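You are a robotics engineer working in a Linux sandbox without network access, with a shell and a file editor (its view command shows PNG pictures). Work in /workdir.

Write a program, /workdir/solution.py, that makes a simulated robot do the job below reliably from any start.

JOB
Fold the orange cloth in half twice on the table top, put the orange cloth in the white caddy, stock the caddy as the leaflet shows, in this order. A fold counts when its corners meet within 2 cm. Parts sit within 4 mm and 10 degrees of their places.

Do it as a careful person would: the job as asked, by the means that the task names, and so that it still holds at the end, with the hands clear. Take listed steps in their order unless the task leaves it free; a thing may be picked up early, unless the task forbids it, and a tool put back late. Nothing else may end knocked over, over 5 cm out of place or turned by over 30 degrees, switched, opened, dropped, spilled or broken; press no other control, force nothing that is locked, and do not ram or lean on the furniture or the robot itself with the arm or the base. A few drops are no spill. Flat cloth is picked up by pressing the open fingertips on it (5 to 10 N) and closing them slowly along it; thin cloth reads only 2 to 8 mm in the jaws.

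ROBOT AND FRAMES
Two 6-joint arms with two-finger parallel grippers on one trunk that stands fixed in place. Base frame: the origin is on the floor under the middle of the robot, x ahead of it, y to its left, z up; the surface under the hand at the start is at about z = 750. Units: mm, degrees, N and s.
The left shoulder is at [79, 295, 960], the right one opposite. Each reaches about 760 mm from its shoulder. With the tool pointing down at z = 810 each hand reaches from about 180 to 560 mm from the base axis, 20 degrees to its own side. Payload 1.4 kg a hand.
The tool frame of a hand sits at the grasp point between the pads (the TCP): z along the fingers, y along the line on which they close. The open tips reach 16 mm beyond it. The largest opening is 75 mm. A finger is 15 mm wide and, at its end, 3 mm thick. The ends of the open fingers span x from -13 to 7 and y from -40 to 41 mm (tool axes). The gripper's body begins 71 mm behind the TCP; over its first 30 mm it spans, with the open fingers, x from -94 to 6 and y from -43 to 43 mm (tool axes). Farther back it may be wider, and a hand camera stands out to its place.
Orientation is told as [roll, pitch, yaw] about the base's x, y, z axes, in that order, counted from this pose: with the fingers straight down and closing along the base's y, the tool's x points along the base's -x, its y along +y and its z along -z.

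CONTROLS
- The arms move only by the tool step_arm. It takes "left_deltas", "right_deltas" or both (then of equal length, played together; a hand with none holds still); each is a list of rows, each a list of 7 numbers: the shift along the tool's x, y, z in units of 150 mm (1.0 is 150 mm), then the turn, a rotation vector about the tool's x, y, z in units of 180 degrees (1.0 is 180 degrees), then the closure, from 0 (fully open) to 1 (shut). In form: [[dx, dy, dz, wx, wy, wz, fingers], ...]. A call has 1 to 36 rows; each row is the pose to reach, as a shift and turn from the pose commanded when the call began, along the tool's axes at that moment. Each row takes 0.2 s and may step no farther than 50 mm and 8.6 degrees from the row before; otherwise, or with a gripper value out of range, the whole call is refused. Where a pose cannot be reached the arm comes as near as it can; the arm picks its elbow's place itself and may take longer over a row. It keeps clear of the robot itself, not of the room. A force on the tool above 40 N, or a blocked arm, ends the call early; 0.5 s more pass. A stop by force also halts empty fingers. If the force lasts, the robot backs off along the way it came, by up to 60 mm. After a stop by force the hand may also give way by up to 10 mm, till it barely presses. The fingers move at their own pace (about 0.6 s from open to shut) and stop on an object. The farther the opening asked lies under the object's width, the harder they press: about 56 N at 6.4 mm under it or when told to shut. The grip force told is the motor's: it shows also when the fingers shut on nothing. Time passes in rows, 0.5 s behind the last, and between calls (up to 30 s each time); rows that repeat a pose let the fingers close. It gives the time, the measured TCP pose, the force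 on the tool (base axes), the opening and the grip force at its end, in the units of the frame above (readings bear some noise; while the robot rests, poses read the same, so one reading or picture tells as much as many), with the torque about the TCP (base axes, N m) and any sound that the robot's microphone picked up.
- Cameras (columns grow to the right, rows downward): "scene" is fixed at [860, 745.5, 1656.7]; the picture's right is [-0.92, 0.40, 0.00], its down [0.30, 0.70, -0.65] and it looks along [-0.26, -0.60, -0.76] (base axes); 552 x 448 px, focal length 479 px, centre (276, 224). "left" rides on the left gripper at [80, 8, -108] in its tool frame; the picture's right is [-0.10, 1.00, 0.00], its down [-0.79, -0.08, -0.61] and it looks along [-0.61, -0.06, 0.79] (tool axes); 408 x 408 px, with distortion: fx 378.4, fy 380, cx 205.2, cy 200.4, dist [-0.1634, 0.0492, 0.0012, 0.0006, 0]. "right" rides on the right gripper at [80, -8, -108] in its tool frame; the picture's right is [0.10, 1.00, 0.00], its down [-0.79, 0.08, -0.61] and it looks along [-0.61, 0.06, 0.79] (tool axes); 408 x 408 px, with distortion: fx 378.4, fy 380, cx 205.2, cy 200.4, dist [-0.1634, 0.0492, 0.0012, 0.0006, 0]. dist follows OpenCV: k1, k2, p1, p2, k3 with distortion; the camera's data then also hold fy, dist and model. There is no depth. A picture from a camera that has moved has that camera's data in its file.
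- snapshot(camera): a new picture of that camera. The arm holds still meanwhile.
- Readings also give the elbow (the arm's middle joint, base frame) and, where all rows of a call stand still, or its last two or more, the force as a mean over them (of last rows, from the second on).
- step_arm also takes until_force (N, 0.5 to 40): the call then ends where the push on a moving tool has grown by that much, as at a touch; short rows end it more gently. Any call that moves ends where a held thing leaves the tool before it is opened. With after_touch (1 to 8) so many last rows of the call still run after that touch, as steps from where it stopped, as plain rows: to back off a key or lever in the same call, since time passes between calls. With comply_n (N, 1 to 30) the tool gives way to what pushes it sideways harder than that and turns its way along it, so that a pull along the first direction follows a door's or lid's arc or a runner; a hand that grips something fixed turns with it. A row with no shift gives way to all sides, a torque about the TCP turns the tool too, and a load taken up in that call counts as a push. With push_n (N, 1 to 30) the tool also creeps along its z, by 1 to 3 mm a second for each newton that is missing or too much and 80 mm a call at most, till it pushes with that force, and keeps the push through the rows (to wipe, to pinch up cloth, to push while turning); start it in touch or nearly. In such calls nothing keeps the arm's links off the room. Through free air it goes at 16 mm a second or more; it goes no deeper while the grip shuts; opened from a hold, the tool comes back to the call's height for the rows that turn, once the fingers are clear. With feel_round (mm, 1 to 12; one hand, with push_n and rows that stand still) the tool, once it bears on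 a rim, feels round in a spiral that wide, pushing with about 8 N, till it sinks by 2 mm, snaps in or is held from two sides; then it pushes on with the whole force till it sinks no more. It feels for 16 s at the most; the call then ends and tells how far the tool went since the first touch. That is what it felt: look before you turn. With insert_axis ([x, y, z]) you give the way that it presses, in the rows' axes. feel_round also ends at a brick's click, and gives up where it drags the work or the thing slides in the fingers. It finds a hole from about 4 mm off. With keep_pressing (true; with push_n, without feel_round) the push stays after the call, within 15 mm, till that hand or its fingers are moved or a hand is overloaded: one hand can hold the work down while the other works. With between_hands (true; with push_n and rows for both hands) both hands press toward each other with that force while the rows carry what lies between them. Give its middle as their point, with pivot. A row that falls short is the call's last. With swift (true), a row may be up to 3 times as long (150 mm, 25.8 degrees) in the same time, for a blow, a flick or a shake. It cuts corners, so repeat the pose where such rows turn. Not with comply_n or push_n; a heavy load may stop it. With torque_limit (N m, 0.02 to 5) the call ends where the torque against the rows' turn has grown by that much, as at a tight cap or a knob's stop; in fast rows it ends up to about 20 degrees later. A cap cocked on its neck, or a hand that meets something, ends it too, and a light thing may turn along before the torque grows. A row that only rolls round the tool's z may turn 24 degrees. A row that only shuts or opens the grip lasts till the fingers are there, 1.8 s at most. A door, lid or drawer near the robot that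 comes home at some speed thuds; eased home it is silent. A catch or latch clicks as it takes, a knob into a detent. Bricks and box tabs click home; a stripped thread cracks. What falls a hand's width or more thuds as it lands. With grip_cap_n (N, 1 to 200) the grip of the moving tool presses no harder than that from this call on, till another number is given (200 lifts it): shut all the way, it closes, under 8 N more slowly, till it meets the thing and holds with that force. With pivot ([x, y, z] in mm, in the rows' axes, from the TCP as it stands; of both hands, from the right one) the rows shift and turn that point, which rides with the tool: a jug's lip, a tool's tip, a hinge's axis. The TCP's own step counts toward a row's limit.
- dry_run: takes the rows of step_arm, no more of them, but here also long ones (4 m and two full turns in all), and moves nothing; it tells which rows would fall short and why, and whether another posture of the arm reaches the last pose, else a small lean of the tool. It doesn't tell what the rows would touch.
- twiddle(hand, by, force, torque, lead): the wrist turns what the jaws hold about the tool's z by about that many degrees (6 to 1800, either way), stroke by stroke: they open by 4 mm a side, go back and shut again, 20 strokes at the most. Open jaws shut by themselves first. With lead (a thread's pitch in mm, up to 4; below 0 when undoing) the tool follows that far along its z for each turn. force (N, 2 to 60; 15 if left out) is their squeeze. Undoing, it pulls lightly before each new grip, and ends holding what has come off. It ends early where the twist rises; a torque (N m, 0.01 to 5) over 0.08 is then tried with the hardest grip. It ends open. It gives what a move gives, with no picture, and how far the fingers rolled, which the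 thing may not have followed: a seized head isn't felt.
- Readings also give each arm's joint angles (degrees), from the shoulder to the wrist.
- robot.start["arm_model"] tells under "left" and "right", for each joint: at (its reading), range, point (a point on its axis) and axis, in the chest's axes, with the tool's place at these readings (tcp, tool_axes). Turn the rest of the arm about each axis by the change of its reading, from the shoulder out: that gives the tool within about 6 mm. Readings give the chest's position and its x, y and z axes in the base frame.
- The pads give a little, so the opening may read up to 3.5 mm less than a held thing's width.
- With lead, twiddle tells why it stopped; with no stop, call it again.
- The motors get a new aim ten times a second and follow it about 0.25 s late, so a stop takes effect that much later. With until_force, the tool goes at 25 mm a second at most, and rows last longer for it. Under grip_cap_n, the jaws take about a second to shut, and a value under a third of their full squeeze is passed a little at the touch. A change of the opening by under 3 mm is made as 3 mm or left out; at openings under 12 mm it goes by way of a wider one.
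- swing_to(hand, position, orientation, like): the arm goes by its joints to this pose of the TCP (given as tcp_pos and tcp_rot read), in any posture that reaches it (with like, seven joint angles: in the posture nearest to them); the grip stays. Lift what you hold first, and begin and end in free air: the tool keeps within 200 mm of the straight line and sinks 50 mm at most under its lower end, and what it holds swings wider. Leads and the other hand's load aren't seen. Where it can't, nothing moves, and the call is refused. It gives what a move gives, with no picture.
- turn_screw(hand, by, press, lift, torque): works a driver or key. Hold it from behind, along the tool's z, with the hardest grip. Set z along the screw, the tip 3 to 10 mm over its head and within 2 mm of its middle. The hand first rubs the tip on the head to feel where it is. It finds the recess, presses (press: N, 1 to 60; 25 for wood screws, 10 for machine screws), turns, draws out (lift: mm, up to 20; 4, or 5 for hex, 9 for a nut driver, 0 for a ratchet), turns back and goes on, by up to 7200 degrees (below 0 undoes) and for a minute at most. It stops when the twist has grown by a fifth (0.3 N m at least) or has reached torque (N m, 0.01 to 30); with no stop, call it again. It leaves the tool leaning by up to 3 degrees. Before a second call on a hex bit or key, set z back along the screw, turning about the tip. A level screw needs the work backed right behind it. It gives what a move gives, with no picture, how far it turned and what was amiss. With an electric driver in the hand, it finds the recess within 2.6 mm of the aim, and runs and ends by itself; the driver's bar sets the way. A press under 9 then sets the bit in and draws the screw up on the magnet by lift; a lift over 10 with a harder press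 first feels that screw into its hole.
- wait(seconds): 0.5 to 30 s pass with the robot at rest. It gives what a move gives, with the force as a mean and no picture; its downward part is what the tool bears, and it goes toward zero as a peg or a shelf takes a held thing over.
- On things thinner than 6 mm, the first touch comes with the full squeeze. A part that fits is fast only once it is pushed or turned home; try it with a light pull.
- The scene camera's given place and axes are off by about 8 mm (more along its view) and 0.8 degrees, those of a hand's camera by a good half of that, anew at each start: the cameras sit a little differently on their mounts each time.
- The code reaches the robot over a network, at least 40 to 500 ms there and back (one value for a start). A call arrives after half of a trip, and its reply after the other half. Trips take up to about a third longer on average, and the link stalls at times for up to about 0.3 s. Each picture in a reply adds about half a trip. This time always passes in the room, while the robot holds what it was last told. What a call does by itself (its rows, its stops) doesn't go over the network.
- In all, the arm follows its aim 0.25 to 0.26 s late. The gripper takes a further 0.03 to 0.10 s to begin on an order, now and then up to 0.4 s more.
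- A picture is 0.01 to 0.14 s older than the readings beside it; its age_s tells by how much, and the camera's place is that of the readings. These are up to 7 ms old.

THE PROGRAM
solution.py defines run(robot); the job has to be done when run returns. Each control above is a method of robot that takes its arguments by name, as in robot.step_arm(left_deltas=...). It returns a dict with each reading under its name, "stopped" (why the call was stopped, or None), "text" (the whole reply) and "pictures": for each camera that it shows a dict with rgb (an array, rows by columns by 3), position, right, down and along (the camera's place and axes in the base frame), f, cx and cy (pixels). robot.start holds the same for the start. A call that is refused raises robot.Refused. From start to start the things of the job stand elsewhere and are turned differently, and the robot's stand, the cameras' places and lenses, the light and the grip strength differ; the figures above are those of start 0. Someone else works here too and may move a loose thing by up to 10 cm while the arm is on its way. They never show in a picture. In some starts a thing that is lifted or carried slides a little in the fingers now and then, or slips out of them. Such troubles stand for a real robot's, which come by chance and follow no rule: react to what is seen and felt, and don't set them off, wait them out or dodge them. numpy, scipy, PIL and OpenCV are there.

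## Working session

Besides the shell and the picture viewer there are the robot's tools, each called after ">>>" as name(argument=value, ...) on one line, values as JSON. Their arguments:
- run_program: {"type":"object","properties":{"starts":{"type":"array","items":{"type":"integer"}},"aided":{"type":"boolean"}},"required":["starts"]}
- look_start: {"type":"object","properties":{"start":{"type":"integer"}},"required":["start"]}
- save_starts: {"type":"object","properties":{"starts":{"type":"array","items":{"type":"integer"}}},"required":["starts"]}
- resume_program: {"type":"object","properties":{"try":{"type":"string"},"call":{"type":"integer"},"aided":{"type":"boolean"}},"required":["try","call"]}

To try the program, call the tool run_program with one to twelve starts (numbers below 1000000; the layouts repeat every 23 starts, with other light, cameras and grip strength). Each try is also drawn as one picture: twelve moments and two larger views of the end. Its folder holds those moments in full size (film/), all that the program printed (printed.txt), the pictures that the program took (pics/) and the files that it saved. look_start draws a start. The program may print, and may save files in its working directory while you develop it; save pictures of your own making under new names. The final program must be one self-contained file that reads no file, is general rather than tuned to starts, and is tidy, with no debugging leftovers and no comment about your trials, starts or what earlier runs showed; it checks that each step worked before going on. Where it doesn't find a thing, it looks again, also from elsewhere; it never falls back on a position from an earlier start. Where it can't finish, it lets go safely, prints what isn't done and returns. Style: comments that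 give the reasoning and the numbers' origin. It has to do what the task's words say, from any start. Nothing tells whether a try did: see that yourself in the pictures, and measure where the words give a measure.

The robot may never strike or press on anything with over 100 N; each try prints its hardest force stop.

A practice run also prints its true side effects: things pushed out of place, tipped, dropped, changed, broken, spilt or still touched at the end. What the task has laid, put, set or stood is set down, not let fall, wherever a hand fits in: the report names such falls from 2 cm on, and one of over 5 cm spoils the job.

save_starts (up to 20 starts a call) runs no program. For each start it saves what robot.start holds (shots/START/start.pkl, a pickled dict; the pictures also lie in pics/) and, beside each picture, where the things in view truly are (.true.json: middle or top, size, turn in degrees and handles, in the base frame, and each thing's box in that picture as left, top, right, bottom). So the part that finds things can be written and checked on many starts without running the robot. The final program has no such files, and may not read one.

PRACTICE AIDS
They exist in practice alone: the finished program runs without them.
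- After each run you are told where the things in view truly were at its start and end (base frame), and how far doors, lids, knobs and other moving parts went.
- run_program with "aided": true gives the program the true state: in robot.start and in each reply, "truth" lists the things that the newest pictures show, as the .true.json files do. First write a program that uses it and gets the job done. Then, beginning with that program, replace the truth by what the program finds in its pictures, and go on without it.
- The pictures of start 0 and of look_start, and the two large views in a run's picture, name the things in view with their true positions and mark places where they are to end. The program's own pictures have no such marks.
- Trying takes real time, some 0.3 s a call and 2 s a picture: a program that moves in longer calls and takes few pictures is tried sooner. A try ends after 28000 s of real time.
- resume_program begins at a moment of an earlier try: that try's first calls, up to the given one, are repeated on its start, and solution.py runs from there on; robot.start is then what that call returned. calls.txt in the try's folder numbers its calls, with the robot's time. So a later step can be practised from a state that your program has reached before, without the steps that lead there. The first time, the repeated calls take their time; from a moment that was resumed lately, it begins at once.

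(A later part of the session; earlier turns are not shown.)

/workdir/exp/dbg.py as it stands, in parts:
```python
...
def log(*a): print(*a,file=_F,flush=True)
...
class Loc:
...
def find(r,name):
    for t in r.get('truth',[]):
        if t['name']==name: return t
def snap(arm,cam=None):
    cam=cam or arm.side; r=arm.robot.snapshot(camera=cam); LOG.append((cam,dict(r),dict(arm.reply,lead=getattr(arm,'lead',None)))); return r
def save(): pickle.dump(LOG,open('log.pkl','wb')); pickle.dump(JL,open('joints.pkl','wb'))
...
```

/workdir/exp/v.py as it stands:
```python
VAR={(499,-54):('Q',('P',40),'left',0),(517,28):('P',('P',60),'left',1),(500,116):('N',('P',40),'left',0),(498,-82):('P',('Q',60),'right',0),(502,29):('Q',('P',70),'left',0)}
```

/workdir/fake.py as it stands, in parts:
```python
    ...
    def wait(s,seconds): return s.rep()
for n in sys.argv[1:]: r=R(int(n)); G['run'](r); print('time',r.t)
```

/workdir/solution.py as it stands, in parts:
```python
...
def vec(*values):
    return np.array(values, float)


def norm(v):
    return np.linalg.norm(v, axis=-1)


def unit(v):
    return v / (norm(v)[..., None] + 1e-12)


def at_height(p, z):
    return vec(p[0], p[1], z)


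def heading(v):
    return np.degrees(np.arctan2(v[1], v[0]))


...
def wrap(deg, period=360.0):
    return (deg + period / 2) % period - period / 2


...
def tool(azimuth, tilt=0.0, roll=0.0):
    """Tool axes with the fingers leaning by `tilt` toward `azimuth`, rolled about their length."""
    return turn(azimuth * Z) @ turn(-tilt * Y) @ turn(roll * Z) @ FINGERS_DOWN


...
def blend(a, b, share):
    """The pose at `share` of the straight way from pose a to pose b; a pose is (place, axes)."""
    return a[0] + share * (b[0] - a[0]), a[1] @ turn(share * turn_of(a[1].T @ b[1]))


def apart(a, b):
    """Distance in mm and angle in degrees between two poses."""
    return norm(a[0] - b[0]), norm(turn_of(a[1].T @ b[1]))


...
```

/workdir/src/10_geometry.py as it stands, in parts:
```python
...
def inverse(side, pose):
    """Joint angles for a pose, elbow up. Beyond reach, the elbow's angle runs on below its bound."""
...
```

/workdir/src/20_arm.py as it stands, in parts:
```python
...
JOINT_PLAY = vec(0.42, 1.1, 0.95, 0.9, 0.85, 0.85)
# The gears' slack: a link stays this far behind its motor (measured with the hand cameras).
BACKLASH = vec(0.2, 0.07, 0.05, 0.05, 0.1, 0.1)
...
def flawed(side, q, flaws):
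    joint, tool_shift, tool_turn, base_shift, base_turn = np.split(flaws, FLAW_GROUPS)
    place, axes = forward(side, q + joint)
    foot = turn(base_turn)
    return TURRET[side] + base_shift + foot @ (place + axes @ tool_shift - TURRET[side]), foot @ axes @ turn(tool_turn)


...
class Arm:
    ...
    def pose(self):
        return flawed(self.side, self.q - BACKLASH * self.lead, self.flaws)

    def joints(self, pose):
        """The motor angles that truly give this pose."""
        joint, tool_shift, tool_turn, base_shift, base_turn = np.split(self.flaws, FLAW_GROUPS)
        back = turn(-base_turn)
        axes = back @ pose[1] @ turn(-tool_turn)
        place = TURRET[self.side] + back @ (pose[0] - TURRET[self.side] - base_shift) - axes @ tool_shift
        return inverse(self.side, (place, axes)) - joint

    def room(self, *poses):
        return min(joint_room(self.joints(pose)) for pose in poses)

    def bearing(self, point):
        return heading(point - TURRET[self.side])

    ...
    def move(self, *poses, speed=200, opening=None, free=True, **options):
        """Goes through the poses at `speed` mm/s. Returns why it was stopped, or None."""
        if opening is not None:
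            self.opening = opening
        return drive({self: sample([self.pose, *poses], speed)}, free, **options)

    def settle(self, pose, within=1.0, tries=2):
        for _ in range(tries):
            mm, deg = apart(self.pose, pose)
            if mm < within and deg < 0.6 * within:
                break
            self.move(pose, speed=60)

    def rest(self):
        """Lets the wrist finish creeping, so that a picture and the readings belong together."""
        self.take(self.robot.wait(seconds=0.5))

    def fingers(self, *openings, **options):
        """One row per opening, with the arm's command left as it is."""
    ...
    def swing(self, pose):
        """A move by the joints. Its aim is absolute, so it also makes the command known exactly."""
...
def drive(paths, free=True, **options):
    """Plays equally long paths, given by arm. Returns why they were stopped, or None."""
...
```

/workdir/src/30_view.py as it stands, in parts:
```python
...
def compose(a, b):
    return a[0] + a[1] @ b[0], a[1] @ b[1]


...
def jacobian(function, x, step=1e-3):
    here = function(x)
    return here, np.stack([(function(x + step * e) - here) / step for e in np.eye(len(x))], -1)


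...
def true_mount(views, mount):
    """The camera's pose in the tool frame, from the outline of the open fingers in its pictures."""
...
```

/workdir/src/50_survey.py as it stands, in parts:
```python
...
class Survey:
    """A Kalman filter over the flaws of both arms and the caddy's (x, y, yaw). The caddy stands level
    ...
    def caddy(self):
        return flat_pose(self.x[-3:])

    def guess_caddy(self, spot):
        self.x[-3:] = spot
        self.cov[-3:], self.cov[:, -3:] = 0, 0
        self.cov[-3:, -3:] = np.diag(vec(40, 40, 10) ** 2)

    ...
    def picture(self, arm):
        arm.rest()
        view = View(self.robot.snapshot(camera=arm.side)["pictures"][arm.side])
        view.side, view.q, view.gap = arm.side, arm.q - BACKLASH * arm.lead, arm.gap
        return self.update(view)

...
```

```bash
cd /workdir && python3 - <<'EOF'
s=open('src/20_arm.py').read()
s=s.replace('''    def rest(self):''','''    def leaning(self, pose, point, force):
        """The pose to aim at so that the hand, held at `pose`, pushes with `force` at `point` (tool axes).
        Aiming straight into the table instead would make the soft wrist skid."""
        q = self.joints(pose)

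        def place(q):
            return compose(flawed(self.side, q, self.flaws), (point, pose[1]))[0]

        torques = force @ jacobian(place, q)[1] * np.degrees(1e-3)
        return flawed(self.side, q + JOINT_GIVE * torques, self.flaws)

    def rest(self):''')
s=s.replace('''# The gears' slack''','''JOINT_GIVE = vec(0.5, 0.5, 0.42, 2.2, 3.5, 3.5)    # degrees per N m, from pressing on the table
# The gears' slack''')
open('src/20_arm.py','w').write(s)
EOF
cat > exp/common.py <<'EOF'
TIP=vec(2,0,16)
def tipat(p,R): return (p-R@TIP,R)
def tip(a): return a.pose[0]+a.pose[1]@TIP
HOME={s:(vec(230,470*k,1000),tool(20*k,20)) for s,k in(('left',1),('right',-1))}
SIGHT=unit(vec(-.42,0,.907))
def looks(a,target,dist,tilt=0,da=0,roll=0,low=880):
    best=None
    for t in np.arange(-20,66,5.):
        for d in dist*np.array([1,1.15,1.3,1.5,1.8,2.1]):
            R=tool(a.bearing(target)+da,t,roll); p=target-R@(SIGHT*d+vec(80,0,-108))
            cost=abs(t-tilt)+(d/dist-1)*40
            if (best is None or cost<best[0]) and p[2]>low and a.room((p,R))>5: best=(cost,(p,R))
    return best and best[1]
class Exp:
    def __init__(s,robot):
        s.robot=robot; S=s.S=Survey(robot); s.A=S.arms; s.L,s.R=S.arms['left'],S.arms['right']; s.T=Loc(robot)
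        S.guess_caddy(vec(*s.T.o[:2],s.T.yaw))
        c=find(robot.start,'orange cloth'); s.key=tuple(int(x) for x in c['centre'][:2])
        C0=s.T.inv(c['own_corners']); d=C0-C0.mean(0); s.idx=[int(np.argmax(d[:,0]*a+d[:,1]*b)) for a,b in((-1,-1),(1,-1),(1,1),(-1,1))]
        for k,a in s.A.items(): a.swing(HOME[k])
        for k,a in s.A.items():
            V=[]
            for dist,tilt,da,roll in((330,10,-15,25),(330,30,20,-30),(420,10,0,0),(300,20,0,30)):
                p=looks(a,s.W(40,30,760),dist,tilt,da,roll,900)
                if p is None: continue
                a.move(p); V.append(S.picture(a))
            S.mounts[k]=true_mount(V,S.mounts[k]); log('cal',k,[(S.add(v,48),round(S.surprise)) for v in V]); a.move(HOME[k])
        log('caddy',S.x[-3:]-np.r_[s.T.o[:2],s.T.yaw])
    def W(s,x,y,z): c=s.S.caddy; return at_height(c[0]+c[1]@vec(x,y,0),z)
    def inv(s,p): c=s.S.caddy; return (p-at_height(c[0],0))@c[1]
    def state(s,tag,a=None):
        r=snap(a or s.L,'scene'); c=find(r,'orange cloth')
        if c is None: c=find(snap(a or s.L),'orange cloth')
        C=s.T.inv(c['own_corners'])[s.idx]
        t=(tag,C.round().astype(int).tolist(),c['top_z'],c['lies_open'],[round(norm(C[i]-C[j])) for i,j in((0,3),(1,2),(0,1),(2,3),(0,2),(1,3))]); log(*t)
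        if tag[0]=='F': print(tag,*t[2:])
        return [s.W(*c[:2],750) for c in C]
    def axes(s,a,pts,cd):
        az=a.bearing(pts[0]); best=None
        for dc in np.arange(-90,91,7.5):
            for tilt in np.arange(0,46,5.):
                for sg in(1,-1):
                    R=tool(cd+dc-90+(180 if sg<0 else 0),tilt)
                    cost=abs(dc)+tilt*.7+abs(wrap(heading(-R[:,0])-az))*.05
                    if (best is None or cost<best[0]) and a.room(*[tipat(p,R) for p in pts])>3: best=(cost,R,dc,tilt)
        log('axes',a.side,best[2:]); return best[1]
    def both(s,P,speed,free=False):
        n=len(list(P.values())[0]); full={a:[a.pose,*p] for a,p in P.items()}
        spans=[max(max(mm/(.2*speed),deg/6,1e-3) for mm,deg in [apart(f[i],f[i+1]) for f in full.values()]) for i in range(n)]
        marks=np.r_[0,np.cumsum(spans)]; st=np.r_[.5,np.ones(max(0,int(np.ceil(marks[-1]-1.3)))),.55,.25]
        wh=np.interp(np.cumsum(st)/st.sum()*marks[-1],marks,np.arange(n+1)); ix=np.minimum(wh.astype(int),n-1)
        return drive({a:[blend(f[i],f[i+1],w-i) for i,w in zip(ix,wh)] for a,f in full.items()},free)
    def press(s,a,p,R,gap,N=9,z=751.5):
        a.move(tipat(at_height(p,890),R),opening=gap); a.move(tipat(at_height(p,z+35),R),speed=120)
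        t=tipat(at_height(p,z),R); a.move(tipat(at_height(p,z+10),R),speed=40); f0=a.force; e0=s.inv(tip(a))-s.inv(at_height(p,z))
        a.move(t,a.leaning(t,TIP,-N*Z),speed=30,free=False); log('press',e0,a.force-f0,s.inv(tip(a))-s.inv(at_height(p,z)))
    def shut(s,a,p,gap,step=4):
        for k in range(3):
            st=a.fingers(*np.arange(gap-step,10,-step*1.),0,0); log('shut',a.gap,a.force,s.inv(tip(a))-s.inv(p),(st or '')[:80])
            if not st: break
            gap=a.gap; a.opening=gap; a.move(a.leaning(a.pose,TIP,-7*Z),speed=60,free=False)
    def view(s,a,tg,d=330):
        a.move(looks(a,tg,d,-10),opening=75); a.rest(); snap(a)
EOF
cat > exp/e7.py <<'EOF'
def run(robot):
  try:
    E=Exp(robot); W=E.W; L,Rt=E.L,E.R; v1,g1,g2,photo=VAR[E.key]
    if photo:
        R=tool(90,60); Rt.swing((vec(400,-300,950)-R@vec(80,0,-108),R))
        for roll in(0,90,-90):
            L.move((vec(400,20,860),tool(0,0,roll))); L.rest(); v=E.S.picture(Rt); PH.append((v,L.pose,L.q))
        L.move(HOME['left']); Rt.swing(HOME['right'])
        pickle.dump([(v.rgb,v.pose,v.focal,v.centre,v.dist,p,q) for v,p,q in PH],open('photo.pkl','wb'))
    NL,NR,FR,FL=E.state('start')
    ml,mr=(NL+FL)/2,(NR+FR)/2; ex=unit(mr-ml); ey=np.cross(Z,ex); G={}
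    Y0=E.S.caddy[1][:,1]; back=E.inv((ml+mr)/2)[1]+180
    for a,p,v in((L,ml+ex*(g1/2+8),v1[0]),(Rt,mr-ex*22,v1[1])):
        cd={'P':heading(ey),'Q':heading(ex),'N':a.bearing(p)+90}[v]
        G[a]=(p,E.axes(a,[p,p+Z*140,p-Y0*back+Z*100,p+Y0*20+Z*10],cd))
    for a,(p,R) in G.items(): E.press(a,p,R,g1); snap(a); E.shut(a,p,g1)
    def go(G,d,prof,speed): return E.both({a:[tipat(p+d*s+Z*z,R) for s,z in prof] for a,(p,R) in G.items()},speed)
    go(G,Y0,[(0,30),(0,135),(-back,135),(-back,100)],100); E.state('hang'); [snap(a) for a in G]
    go(G,Y0,[(-back+50,95),(-back+100,60),(-back+145,22),(-back+175,12)],80); E.state('laid')
    for a in G: a.fingers(28,28)
    E.both({a:[(a.pose[0]+[0,0,110],a.pose[1])] for a in G},100)
    Rt.move(HOME['right']); NL,NR,FR,FL=E.state('F1'); a=L; E.view(a,W(285,-60,750))
    l,r=(NL+FL)/2,(NR+FR)/2; ex=unit(r-l); ey=np.cross(Z,ex); p=(l+r)/2+ey*58
    R=E.axes(a,[p,p+Z*140],heading(ex)); E.press(a,p,R,g2,11,754); snap(a); E.shut(a,p,g2,5); snap(a)
    G={a:(p,R)}; go(G,ex,[(0,30),(0,125),(-75,125)],100); E.state('hang'); snap(a)
    go(G,ex,[(-65,100),(-20,82),(25,55),(65,22),(85,12)],80); E.state('laid'); snap(a)
    a.fingers(30,30); a.move((a.pose[0]+[0,0,110],a.pose[1]),speed=100); E.state('F2'); E.view(a,p+ex*30,280)
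  finally: save()
PH=[]
EOF
echo "VAR={(502,29):('QP',30,75,0),(517,28):('NP',30,65,0),(499,-45):('NP',40,75,0),(474,5):('QP',24,75,1),(515,10):('NN',30,75,0),(500,116):('QP',30,55,0)}" > exp/v.py
cat > mk.sh <<'EOF'
#!/bin/bash
# mk.sh exp/file.py : solution = all modules + debug helpers + experiment
cat src/[1-8]*.py exp/dbg.py exp/common.py exp/v.py $1 > solution.py
EOF
chmod +x mk.sh; ./mk.sh exp/e7.py; sed -i 's/^for n in sys.argv/G["Survey"].add=lambda s,v,k:setattr(s,"surprise",0)\nfor n in sys.argv/' fake.py; for s in 1 9 19 18 8 2; do python3 fake.py $s 2>&1 | tail -1|cut -c1-200; grep "axes\|cal" tmp/fk/log.txt | sed 's/np.float64//g' | tr '\n' ' '; done
```

```text
Trouble: the left arm cannot reach [584.  78. 886.]
cal left [(None, 0), (None, 0), (None, 0), (None, 0)] cal right [(None, 0), (None, 0), (None, 0), (None, 0)] axes left ((0.0), (25.0)) axes right ((0.0), (5.0)) Trouble: the left arm cannot reach [592.  82. 886.]
cal left [(None, 0), (None, 0), (None, 0), (None, 0)] cal right [(None, 0), (None, 0), (None, 0), (None, 0)] axes left ((0.0), (25.0)) axes right ((0.0), (5.0)) Trouble: the left arm cannot reach [576.  -1. 886.]
cal left [(None, 0), (None, 0), (None, 0), (None, 0)] cal right [(None, 0), (None, 0), (None, 0), (None, 0)] axes left ((0.0), (30.0)) axes right ((0.0), (0.0)) Trouble: the left arm cannot reach [400.  20. 860.]
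cal left [(None, 0), (None, 0), (None, 0), (None, 0)] cal right [(None, 0), (None, 0), (None, 0), (None, 0)] time 98.5
cal left [(None, 0), (None, 0), (None, 0), (None, 0)] cal right [(None, 0), (None, 0), (None, 0), (None, 0)] axes left ((0.0), (25.0)) axes right ((0.0), (5.0)) axes left ((0.0), (35.0)) Trouble: the right arm cannot reach [333. 147. 901.]
cal left [(None, 0), (None, 0), (None, 0), (None, 0)] cal right [(None, 0), (None, 0), (None, 0), (None, 0)] axes left ((0.0), (20.0)) axes right ((0.0), (15.0)) 
```

```bash
cd /workdir && python3 - <<'EOF'
s=open('exp/e7.py').read()
s=s.replace("p-Y0*back+Z*100,","p-Y0*back+Z*135,").replace("vec(400,20,860),tool(0,0,roll)","vec(400,60,860),tool(-20,0,roll)").replace("for roll in(0,90,-90)","for roll in(20,110,-70)")
s=s.replace("R=E.axes(a,[p,p+Z*140],heading(ex))","R=E.axes(a,[p,p+Z*140,p+Z*130-ex*75,p+ex*85],heading(ex))")
open('exp/e7.py','w').write(s)
EOF
./mk.sh exp/e7.py; for s in 18 2; do python3 fake.py $s 2>&1 | tail -1|cut -c1-200; grep "axes" tmp/fk/log.txt | sed 's/np.float64//g' | tr '\n' ' '; done
```

```text
Trouble: the left arm cannot reach [400.  61. 863.]
Trouble: the left arm cannot reach [591. 157. 876.]
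axes left ((0.0), (20.0)) axes right ((0.0), (20.0)) 
```

```bash
cd /workdir && python3 - <<'EOF'
exec(open('src/10_geometry.py').read())
np.set_printoptions(suppress=True,precision=0)
for r in (20,110,-70): print(inverse('left',(vec(400,60,860),tool(-20,0,r))))
EOF
sed -i 's/for roll in(20,110,-70)/for roll in(20,90,-70)/; s/L.move((vec(400,60,860),tool(-20,0,roll)))/L.swing((vec(400,60,880),tool(-20,0,roll)))/' exp/e7.py; ./mk.sh exp/e7.py; python3 fake.py 18 2>&1 | tail -1; grep axes tmp/fk/log.txt
```

```text
[-32.  45.  70.  65.  90. -32.]
[ -30.   31.   93.   56.   90. -120.]
[-40.  42.  74.  64.  90.  50.]
Trouble: the left arm cannot reach [553.  59. 885.]
axes left (np.float64(0.0), np.float64(20.0))
axes right (np.float64(0.0), np.float64(0.0))
```

```bash
cd /workdir && python3 - <<'EOF'
s=open('src/20_arm.py').read()
s=s.replace('''    def settle(self''','''    def arc(self, start, goal):
        """Poses on the way on which every joint turns evenly; it stays within reach if its ends do."""
        a, b = self.joints(start), self.joints(goal)
        n = int(abs(b - a).max() / 6) + 1
        return [flawed(self.side, a + (b - a) * k / n, self.flaws) for k in range(1, n + 1)]

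    def settle(self''')
open('src/20_arm.py','w').write(s)
s=open('exp/common.py').read()
s=s.replace("class Exp:","def trav(a,p,**k): return a.move(*a.arc(a.pose,p),**k)\nclass Exp:")
s=s.replace("a.move(p); V.append","trav(a,p); V.append").replace("; a.move(HOME[k])","; trav(a,HOME[k])").replace("a.move(tipat(at_height(p,890),R),opening=gap)","trav(a,tipat(at_height(p,890),R),opening=gap)").replace("a.move(looks(a,tg,d,-10),opening=75)","trav(a,looks(a,tg,d,-10),opening=75)")
open('exp/common.py','w').write(s)
s=open('exp/e7.py').read()
s=s.replace("L.move(HOME['left'])","trav(L,HOME['left'])").replace("Rt.move(HOME['right'])","trav(Rt,HOME['right'])")
open('exp/e7.py','w').write(s)
EOF
./mk.sh exp/e7.py; for s in 1 9 19 18 8 2; do python3 fake.py $s 2>&1 | tail -1|cut -c1-200; done
```

```text
Trouble: the left arm cannot reach [584.  78. 886.]
Trouble: the left arm cannot reach [591.  82. 886.]
Trouble: the left arm cannot reach [575.  -1. 886.]
Trouble: the left arm cannot reach [553.  59. 883.]
time 101.49999999999999
Trouble: the left arm cannot reach [590. 157. 875.]
```

>>> run_program(starts=[1,9,19,18,8,2], aided=true)

```text
start 1: the program ran to its end; ended at 122 s after 76 calls; force stops 0; side effects: none; picture: runs/011_start1/film.png
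truly, at the start (base frame, mm): orange cloth middle [502.0, 29.0, 754.0], its own corners [[510.0, 203.0, 754.0], [327.0, 34.0, 753.0], [505.0, -136.0, 753.0], [661.0, 13.0, 753.0]], 98% lying open; table top top [885.0, -34.0, 750.0], turned -45.0 degrees; white caddy top [723.0, 210.0, 754.0], turned -135.0 degrees; sealed blue spray middle [275.0, -134.0, 814.0], turned 153.0 degrees; small refill bottle middle [352.0, -98.0, 800.0], turned -96.0 degrees; small water bottle middle [310.0, -10.0, 794.0], turned 64.0 degrees; orange funnel middle [417.0, -164.0, 787.0], turned -45.0 degrees; neck brush middle [370.0, -211.0, 812.0], turned -45.0 degrees; kit board middle [351.0, -138.0, 769.0], turned -135.0 degrees; wiping cloth middle [429.0, -343.0, 760.0], its own corners [[440.0, -290.0, 753.0], [548.0, -319.0, 753.0], [481.0, -387.0, 760.0], [297.0, -335.0, 767.0]], 65% lying open; sponge middle [580.0, -169.0, 766.0]
truly, at the end (base frame, mm): orange cloth middle [468.0, 20.0, 762.0], its own corners [[475.0, 119.0, 753.0], [461.0, 93.0, 753.0], [471.0, 95.0, 753.0], [524.0, 76.0, 753.0]], 31% lying open; table top top [885.0, -34.0, 750.0], turned -45.0 degrees; white caddy top [723.0, 210.0, 754.0], turned -135.0 degrees; sealed blue spray middle [275.0, -134.0, 814.0], turned 153.0 degrees; small refill bottle middle [352.0, -98.0, 800.0], turned -96.0 degrees; small water bottle middle [310.0, -10.0, 794.0], turned 64.0 degrees; orange funnel middle [417.0, -164.0, 787.0], turned -45.0 degrees; kit board middle [351.0, -138.0, 769.0], turned -135.0 degrees; small funnel middle [665.0, -78.0, 784.0], turned -45.0 degrees; sponge middle [580.0, -169.0, 766.0]; wiping cloth middle [429.0, -343.0, 760.0], its own corners [[440.0, -290.0, 753.0], [548.0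, -319.0, 753.0], [481.0, -387.0, 760.0], [297.0, -335.0, 767.0]], 65% lying open; bottle carton lid middle [569.0, -527.0, 878.0], turned to -0.0 degrees (shut 0.0, open 150.0); white caddy middle [743.0, 191.0, 768.0], turned -135.0 degrees; black spray button middle [740.0, -172.0, 863.0], slid to -0.0 (shut 0.0, open 6.0); sprayer middle [740.0, -172.0, 806.0], turned -5.0 degrees; spray bottle middle [740.0, -172.0, 798.0], turned -5.0 degrees
truly, parts that move: bottle carton lid turns from 0 (shut) to 150 (open) degrees: -0 at the start, -0 to -0 on the way, -0 at the end; black spray button slides from 0 (shut) to 6 (open) mm: -0 at the start, -0 to -0 on the way, -0 at the end; white spray button slides from 0 (shut) to 6 (open) mm: -0 at the start, -0 to -0 on the way, -0 at the end
F1 778.0 0.55 [67, 18, 249, 243, 233, 260]
F2 784.0 0.31 [65, 10, 30, 56, 24, 65]

start 9: the program ran to its end; ended at 132 s after 74 calls; force stops 0; side effects: none; picture: runs/011_start9/film.png
truly, at the start (base frame, mm): orange cloth middle [517.0, 28.0, 754.0], its own corners [[529.0, 202.0, 754.0], [343.0, 37.0, 753.0], [517.0, -136.0, 753.0], [676.0, 10.0, 753.0]], 98% lying open; table top top [885.0, -34.0, 750.0], turned -45.0 degrees; white caddy top [723.0, 210.0, 754.0], turned -135.0 degrees; sealed blue spray middle [203.0, -200.0, 765.0], turned -42.0 degrees; small refill bottle middle [307.0, -188.0, 800.0], turned -32.0 degrees; small water bottle middle [320.0, -59.0, 800.0], turned -45.0 degrees; orange funnel middle [456.0, -165.0, 781.0], turned 49.0 degrees; neck brush middle [353.0, -209.0, 812.0], turned -45.0 degrees; kit board middle [334.0, -136.0, 769.0], turned -135.0 degrees; wiping cloth middle [429.0, -343.0, 760.0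], its own corners [[439.0, -290.0, 753.0], [548.0, -319.0, 753.0], [480.0, -387.0, 760.0], [297.0, -335.0, 767.0]], 65% lying open; sponge middle [580.0, -170.0, 766.0]; small funnel middle [665.0, -78.0, 784.0], turned -45.0 degrees
truly, at the end (base frame, mm): orange cloth middle [466.0, 45.0, 763.0], its own corners [[469.0, 137.0, 757.0], [447.0, 102.0, 753.0], [474.0, 116.0, 753.0], [474.0, 134.0, 753.0]], 28% lying open; white caddy top [723.0, 210.0, 754.0], turned -135.0 degrees; sealed blue spray middle [203.0, -200.0, 765.0], turned -42.0 degrees; small water bottle middle [320.0, -59.0, 800.0], turned -45.0 degrees; orange funnel middle [456.0, -165.0, 781.0], turned 49.0 degrees; neck brush middle [353.0, -209.0, 812.0], turned -45.0 degrees; kit board middle [334.0, -136.0, 769.0], turned -135.0 degrees; small funnel middle [665.0, -78.0, 784.0], turned -45.0 degrees; sponge middle [580.0, -170.0, 766.0]; wiping cloth middle [429.0, -343.0, 760.0], its own corners [[439.0, -290.0, 753.0], [548.0, -319.0, 753.0], [480.0, -387.0, 760.0], [297.0, -335.0, 767.0]], 65% lying open; bottle carton lid middle [569.0, -527.0, 878.0], turned to -0.0 degrees (shut 0.0, open 150.0); white caddy middle [743.0, 190.0, 768.0], turned -135.0 degrees; black spray button middle [740.0, -172.0, 863.0], slid to -0.0 (shut 0.0, open 6.0); sprayer middle [740.0, -172.0, 806.0], turned -5.0 degrees; spray bottle middle [740.0, -172.0, 798.0], turned -5.0 degrees; bottle carton middle [576.0, -520.0, 814.0], turned -45.0 degrees
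truly, parts that move: bottle carton lid turns from 0 (shut) to 150 (open) degrees: -0 at the start, -0 to -0 on the way, -0 at the end; black spray button slides from 0 (shut) to 6 (open) mm: -0 at the start, -0 to -0 on the way, -0 at the end; white spray button slides from 0 (shut) to 6 (open) mm: -0 at the start, -0 to -0 on the way, -0 at the end
F1 770.0 0.51 [31, 17, 247, 226, 256, 218]
F2 783.0 0.28 [7, 30, 42, 18, 22, 42]

start 19: the program ran to its end; ended at 120 s after 74 calls; force stops 0; side effects: none; picture: runs/011_start19/film.png
truly, at the start (base frame, mm): orange cloth middle [499.0, -45.0, 754.0], its own corners [[507.0, 129.0, 754.0], [324.0, -39.0, 753.0], [502.0, -210.0, 753.0], [658.0, -61.0, 753.0]], 98% lying open; table top top [885.0, -105.0, 750.0], turned -45.0 degrees; white caddy top [723.0, 139.0, 754.0], turned -135.0 degrees; sealed blue spray middle [342.0, -245.0, 814.0], turned 96.0 degrees; small refill bottle middle [280.0, -201.0, 800.0], turned -169.0 degrees; small water bottle middle [304.0, -123.0, 800.0], turned 76.0 degrees; orange funnel middle [376.0, -161.0, 787.0], turned -3.0 degrees; neck brush middle [375.0, -286.0, 812.0], turned -42.0 degrees; kit board middle [353.0, -214.0, 769.0], turned -132.0 degrees; wiping cloth middle [429.0, -414.0, 760.0], its own corners [[439.0, -360.0, 753.0], [548.0, -390.0, 753.0], [480.0, -458.0, 760.0], [297.0, -405.0, 767.0]], 65% lying open; sponge middle [580.0, -240.0, 766.0]; small funnel middle [665.0, -148.0, 784.0], turned -45.0 degrees; black spray button middle [740.0, -243.0, 863.0], slid to -0.0 (shut 0.0, open 6.0); label middle [635.0, -404.0, 751.0], turned -45.0 degrees; sprayer middle [740.0, -243.0, 806.0], turned -5.0 degrees; label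 middle [659.0, -380.0, 751.0], turned -45.0 degrees
truly, at the end (base frame, mm): orange cloth middle [510.0, -81.0, 761.0], its own corners [[587.0, -8.0, 755.0], [457.0, -30.0, 753.0], [583.0, -126.0, 753.0], [624.0, -95.0, 753.0]], 46% lying open; table top top [885.0, -105.0, 750.0], turned -45.0 degrees; white caddy top [723.0, 139.0, 754.0], turned -135.0 degrees; small refill bottle middle [280.0, -201.0, 800.0], turned -169.0 degrees; small water bottle middle [304.0, -123.0, 800.0], turned 76.0 degrees; orange funnel middle [376.0, -161.0, 787.0], turned -3.0 degrees; kit board middle [353.0, -214.0, 769.0], turned -132.0 degrees; sponge middle [580.0, -240.0, 766.0]; small funnel middle [665.0, -148.0, 784.0], turned -45.0 degrees; wiping cloth middle [429.0, -414.0, 760.0], its own corners [[439.0, -360.0, 753.0], [548.0, -390.0, 753.0], [480.0, -458.0, 760.0], [297.0, -405.0, 767.0]], 65% lying open; dust cap middle [740.0, -243.0, 862.0], turned -5.0 degrees; black spray button middle [740.0, -243.0, 863.0], slid to -0.0 (shut 0.0, open 6.0); sprayer middle [740.0, -243.0, 806.0], turned -5.0 degrees; white caddy middle [743.0, 120.0, 768.0], turned -135.0 degrees; spray bottle middle [740.0, -243.0, 798.0], turned -5.0 degrees; bottle carton lid middle [569.0, -598.0, 878.0], turned to -0.0 degrees (shut 0.0, open 150.0)
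truly, parts that move: black spray button slides from 0 (shut) to 6 (open) mm: -0 at the start, -0 to -0 on the way, -0 at the end; bottle carton lid turns from 0 (shut) to 150 (open) degrees: -0 at the start, -0 to -0 on the way, -0 at the end; white spray button slides from 0 (shut) to 6 (open) mm: -0 at the start, -0 to -0 on the way, -0 at the end
F1 791.0 0.89 [235, 188, 249, 241, 320, 325]
F2 786.0 0.46 [95, 158, 132, 51, 118, 179]

start 18: the program crashed; ended at 99 s after 64 calls; force stops 0; side effects: kit cloth is still touched; picture: runs/011_start18/film.png
truly, at the start (base frame, mm): orange cloth middle [474.0, 5.0, 754.0], its own corners [[466.0, 179.0, 754.0], [300.0, -5.0, 753.0], [492.0, -158.0, 753.0], [634.0, 4.0, 753.0]], 98% lying open; white caddy top [688.0, 175.0, 754.0], turned -135.0 degrees; sealed blue spray middle [272.0, -198.0, 814.0], turned -25.0 degrees; small refill bottle middle [282.0, -72.0, 800.0], turned 171.0 degrees; small water bottle middle [244.0, -123.0, 800.0], turned 50.0 degrees; orange funnel middle [424.0, -204.0, 781.0], turned -110.0 degrees; neck brush middle [292.0, -240.0, 812.0], turned -53.0 degrees; wiping cloth middle [394.0, -378.0, 760.0], its own corners [[404.0, -325.0, 753.0], [512.0, -354.0, 753.0], [445.0, -422.0, 760.0], [262.0, -370.0, 767.0]], 65% lying open; bottle carton lid middle [533.0, -563.0, 878.0], turned to -0.0 degrees (shut 0.0, open 150.0); kit board middle [283.0, -165.0, 769.0], turned -143.0 degrees; bottle carton middle [541.0, -555.0, 814.0], turned -45.0 degrees; label middle [599.0, -369.0, 751.0], turned -45.0 degrees; sponge middle [545.0, -205.0, 766.0]
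truly, at the end (base frame, mm): orange cloth middle [432.0, -3.0, 758.0], its own corners [[449.0, 160.0, 754.0], [316.0, -50.0, 753.0], [320.0, -99.0, 757.0], [552.0, -46.0, 753.0]], 64% lying open; white caddy top [688.0, 175.0, 754.0], turned -135.0 degrees; small refill bottle middle [282.0, -72.0, 800.0], turned 171.0 degrees; small water bottle middle [244.0, -123.0, 800.0], turned 50.0 degrees; neck brush middle [292.0, -240.0, 812.0], turned -53.0 degrees; kit board middle [283.0, -165.0, 769.0], turned -143.0 degrees; sponge middle [545.0, -205.0, 766.0]; small funnel middle [629.0, -113.0, 784.0], turned -45.0 degrees; white caddy middle [708.0, 155.0, 768.0], turned -135.0 degrees; wiping cloth middle [394.0, -378.0, 760.0], its own corners [[404.0, -325.0, 753.0], [512.0, -354.0, 753.0], [445.0, -422.0, 760.0], [262.0, -370.0, 767.0]], 65% lying open; spray bottle middle [705.0, -207.0, 798.0], turned -5.0 degrees; sprayer middle [705.0, -207.0, 806.0], turned -5.0 degrees; black spray button middle [705.0, -207.0, 863.0], slid to -0.0 (shut 0.0, open 6.0); label middle [623.0, -344.0, 751.0], turned -45.0 degrees; label middle [599.0, -369.0, 751.0], turned -45.0 degrees; label backing card middle [629.0, -375.0, 750.0], turned -45.0 degrees
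truly, parts that move: bottle carton lid turns from 0 (shut) to 150 (open) degrees: -0 at the start, -0 to -0 on the way, -0 at the end; black spray button slides from 0 (shut) to 6 (open) mm: -0 at the start, -0 to -0 on the way, -0 at the end; white spray button slides from 0 (shut) to 6 (open) mm: -0 at the start, -0 to -0 on the way, -0 at the end
Traceback (most recent call last):
  File "solution.py", line 762, in run
    E.both({a:[(a.pose[0]+[0,0,110],a.pose[1])] for a in G},100)
    ~~~~~~^^^^^^^^^^^^^^^^^^^^^^^^^^^^^^^^^^^^^^^^^^^^^^^^^^^^^^
  File "solution.py", line 729, in both
    return drive({a:[blend(f[i],f[i+1],w-i) for i,w in zip(ix,wh)] for a,f in full.items()},free)
  File "solution.py", line 657, in drive
    qb={a:a.q for a in paths}; s=_drive(paths,free,**o)
                                 ~~~~~~^^^^^^^^^^^^^^^^
  File "solution.py", line 285, in drive
    for goal in zip(*[arm.commands(paths[arm]) for arm in arms]):
                      ~~~~~~~~~~~~^^^^^^^^^^^^
  File "solution.py", line 200, in commands
    raise Trouble(f"the {self.side} arm cannot reach {pose[0].round()}")
<run_path>.Trouble: the left arm cannot reach [552.  66. 885.]

start 8: the program ran to its end; ended at 140 s after 74 calls; force stops 0; side effects: none; picture: runs/011_start8/film.png
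truly, at the start (base frame, mm): orange cloth middle [515.0, 10.0, 754.0], its own corners [[518.0, 184.0, 754.0], [340.0, 11.0, 753.0], [523.0, -154.0, 753.0], [674.0, -1.0, 753.0]], 97% lying open; table top top [885.0, -34.0, 750.0], turned -45.0 degrees; white caddy top [723.0, 210.0, 754.0], turned -135.0 degrees; sealed blue spray middle [287.0, -175.0, 814.0], turned -39.0 degrees; small refill bottle middle [338.0, -135.0, 800.0], turned -66.0 degrees; small water bottle middle [273.0, -100.0, 800.0], turned 128.0 degrees; orange funnel middle [458.0, -160.0, 781.0], turned -48.0 degrees; neck brush middle [340.0, -220.0, 812.0], turned -39.0 degrees; kit board middle [313.0, -150.0, 769.0], turned -129.0 degrees; wiping cloth middle [429.0, -343.0, 760.0], its own corners [[440.0, -290.0, 753.0], [548.0, -319.0, 753.0], [481.0, -387.0, 760.0], [297.0, -335.0, 767.0]], 65% lying open; sponge middle [580.0, -169.0, 766.0]; small funnel middle [665.0, -78.0, 784.0], turned -45.0 degrees; label middle [635.0, -333.0, 751.0], turned -45.0 degrees
truly, at the end (base frame, mm): orange cloth middle [536.0, -37.0, 766.0], its own corners [[597.0, 69.0, 754.0], [487.0, -73.0, 753.0], [609.0, -72.0, 771.0], [616.0, -56.0, 775.0]], 36% lying open; table top top [885.0, -34.0, 750.0], turned -45.0 degrees; white caddy top [723.0, 210.0, 754.0], turned -135.0 degrees; sealed blue spray middle [287.0, -175.0, 814.0], turned -39.0 degrees; small refill bottle middle [338.0, -135.0, 800.0], turned -66.0 degrees; small water bottle middle [273.0, -100.0, 800.0], turned 128.0 degrees; orange funnel middle [458.0, -160.0, 781.0], turned -48.0 degrees; sponge middle [580.0, -169.0, 766.0]; small funnel middle [665.0, -78.0, 784.0], turned -45.0 degrees; kit board middle [313.0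, -150.0, 769.0], turned -129.0 degrees; dust cap middle [740.0, -172.0, 862.0], turned -5.0 degrees; black spray button middle [740.0, -172.0, 863.0], slid to -0.0 (shut 0.0, open 6.0); sprayer middle [740.0, -172.0, 806.0], turned -5.0 degrees; spray bottle middle [740.0, -172.0, 798.0], turned -5.0 degrees; wiping cloth middle [429.0, -343.0, 760.0], its own corners [[440.0, -290.0, 753.0], [548.0, -319.0, 753.0], [481.0, -387.0, 760.0], [297.0, -335.0, 767.0]], 65% lying open; white caddy middle [743.0, 191.0, 768.0], turned -135.0 degrees
truly, parts that move: bottle carton lid turns from 0 (shut) to 150 (open) degrees: -0 at the start, -0 to -0 on the way, -0 at the end; black spray button slides from 0 (shut) to 6 (open) mm: -0 at the start, -0 to -0 on the way, -0 at the end; white spray button slides from 0 (shut) to 6 (open) mm: -0 at the start, -0 to -0 on the way, -0 at the end
F1 765.0 0.95 [232, 229, 249, 235, 333, 335]
F2 794.0 0.36 [128, 123, 180, 18, 143, 132]

start 2: the program crashed; ended at 93 s after 49 calls; force stops 0; side effects: kit cloth is still touched; picture: runs/011_start2/film.png
truly, at the start (base frame, mm): orange cloth middle [500.0, 116.0, 754.0], its own corners [[505.0, 290.0, 754.0], [326.0, 118.0, 753.0], [507.0, -48.0, 753.0], [660.0, 104.0, 753.0]], 97% lying open; table top top [885.0, 36.0, 750.0], turned -45.0 degrees; white caddy top [723.0, 281.0, 754.0], turned -135.0 degrees; sealed blue spray middle [324.0, -83.0, 814.0], turned -50.0 degrees; small refill bottle middle [266.0, -46.0, 800.0], turned -121.0 degrees; small water bottle middle [306.0, -7.0, 800.0], turned -50.0 degrees; orange funnel middle [310.0, 51.0, 781.0], turned 35.0 degrees; neck brush middle [368.0, -138.0, 812.0], turned -50.0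 degrees; kit board middle [354.0, -64.0, 769.0], turned -140.0 degrees; wiping cloth middle [429.0, -272.0, 760.0], its own corners [[439.0, -219.0, 753.0], [548.0, -249.0, 753.0], [480.0, -316.0, 760.0], [297.0, -264.0, 767.0]], 65% lying open; sponge middle [580.0, -99.0, 766.0]; label middle [635.0, -263.0, 751.0], turned -45.0 degrees; small funnel middle [665.0, -7.0, 784.0], turned -45.0 degrees; label middle [659.0, -239.0, 751.0], turned -45.0 degrees; bottle carton lid middle [569.0, -457.0, 878.0], turned to -0.0 degrees (shut 0.0, open 150.0); black spray button middle [740.0, -101.0, 863.0], slid to -0.0 (shut 0.0, open 6.0)
truly, at the end (base frame, mm): orange cloth middle [505.0, 130.0, 757.0], its own corners [[531.0, 267.0, 754.0], [369.0, 79.0, 754.0], [392.0, 81.0, 753.0], [588.0, 231.0, 753.0]], 56% lying open; white caddy top [723.0, 281.0, 754.0], turned -135.0 degrees; sealed blue spray middle [324.0, -83.0, 814.0], turned -50.0 degrees; small refill bottle middle [266.0, -46.0, 800.0], turned -121.0 degrees; orange funnel middle [310.0, 51.0, 781.0], turned 35.0 degrees; kit board middle [354.0, -64.0, 769.0], turned -140.0 degrees; sponge middle [580.0, -99.0, 766.0]; small funnel middle [665.0, -7.0, 784.0], turned -45.0 degrees; white caddy middle [743.0, 261.0, 768.0], turned -135.0 degrees; wiping cloth middle [429.0, -272.0, 760.0], its own corners [[439.0, -219.0, 753.0], [548.0, -249.0, 753.0], [480.0, -316.0, 760.0], [297.0, -264.0, 767.0]], 65% lying open; spray bottle middle [740.0, -101.0, 798.0], turned -5.0 degrees; sprayer middle [740.0, -101.0, 806.0], turned -5.0 degrees; black spray button middle [740.0, -101.0, 863.0], slid to -0.0 (shut 0.0, open 6.0); label middle [659.0, -239.0, 751.0], turned -45.0 degrees; label middle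 [635.0, -263.0, 751.0], turned -45.0 degrees; label backing card middle [665.0, -269.0, 750.0], turned -45.0 degrees
truly, parts that move: bottle carton lid turns from 0 (shut) to 150 (open) degrees: -0 at the start, -0 to -0 on the way, -0 at the end; black spray button slides from 0 (shut) to 6 (open) mm: -0 at the start, -0 to -0 on the way, -0 at the end; white spray button slides from 0 (shut) to 6 (open) mm: -0 at the start, -0 to -0 on the way, -0 at the end
Traceback (most recent call last):
  File "solution.py", line 762, in run
    E.both({a:[(a.pose[0]+[0,0,110],a.pose[1])] for a in G},100)
    ~~~~~~^^^^^^^^^^^^^^^^^^^^^^^^^^^^^^^^^^^^^^^^^^^^^^^^^^^^^^
  File "solution.py", line 729, in both
    return drive({a:[blend(f[i],f[i+1],w-i) for i,w in zip(ix,wh)] for a,f in full.items()},free)
  File "solution.py", line 657, in drive
    qb={a:a.q for a in paths}; s=_drive(paths,free,**o)
                                 ~~~~~~^^^^^^^^^^^^^^^^
  File "solution.py", line 285, in drive
    for goal in zip(*[arm.commands(paths[arm]) for arm in arms]):
                      ~~~~~~~~~~~~^^^^^^^^^^^^
  File "solution.py", line 200, in commands
    raise Trouble(f"the {self.side} arm cannot reach {pose[0].round()}")
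<run_path>.Trouble: the left arm cannot reach [580. 157. 885.]
```

```bash
cd /workdir; ls; ls src exp runs; wc -l src/*.py exp/*.py
```

```text
an1.py
an2.py
an3.py
an4.py
an5.py
an6.py
an7.py
an8.py
an9.py
exp
fake.py
lay.py
mk.sh
mont.py
pics
runs
shots
show.py
solution.py
src
start0
t_caddy.py
t_survey.py
tab.py
tmp
exp:
base0.py
base1.py
common.py
dbg.py
e1.py
e2.py
e3.py
e4.py
e5.py
e6.py
e7.py
v.py

runs:
003_start20
004_start0
005_start0
006_start0
007_start1
007_start17
007_start2
008_start12
008_start19
008_start2
008_start21
008_start3
009_start1
009_start17
009_start2
009_start3
009_start9
010_start17
010_start18
010_start2
011_start1
011_start18
011_start19
011_start2
011_start8
011_start9

src:
10_geometry.py
20_arm.py
30_view.py
40_caddy.py
50_survey.py
  111 src/10_geometry.py
  200 src/20_arm.py
  158 src/30_view.py
  109 src/40_caddy.py
   72 src/50_survey.py
   26 exp/base0.py
   75 exp/base1.py
   64 exp/common.py
   26 exp/dbg.py
   20 exp/e1.py
   21 exp/e2.py
   39 exp/e3.py
   63 exp/e4.py
   72 exp/e5.py
   21 exp/e6.py
   29 exp/e7.py
    1 exp/v.py
 1107 total
```

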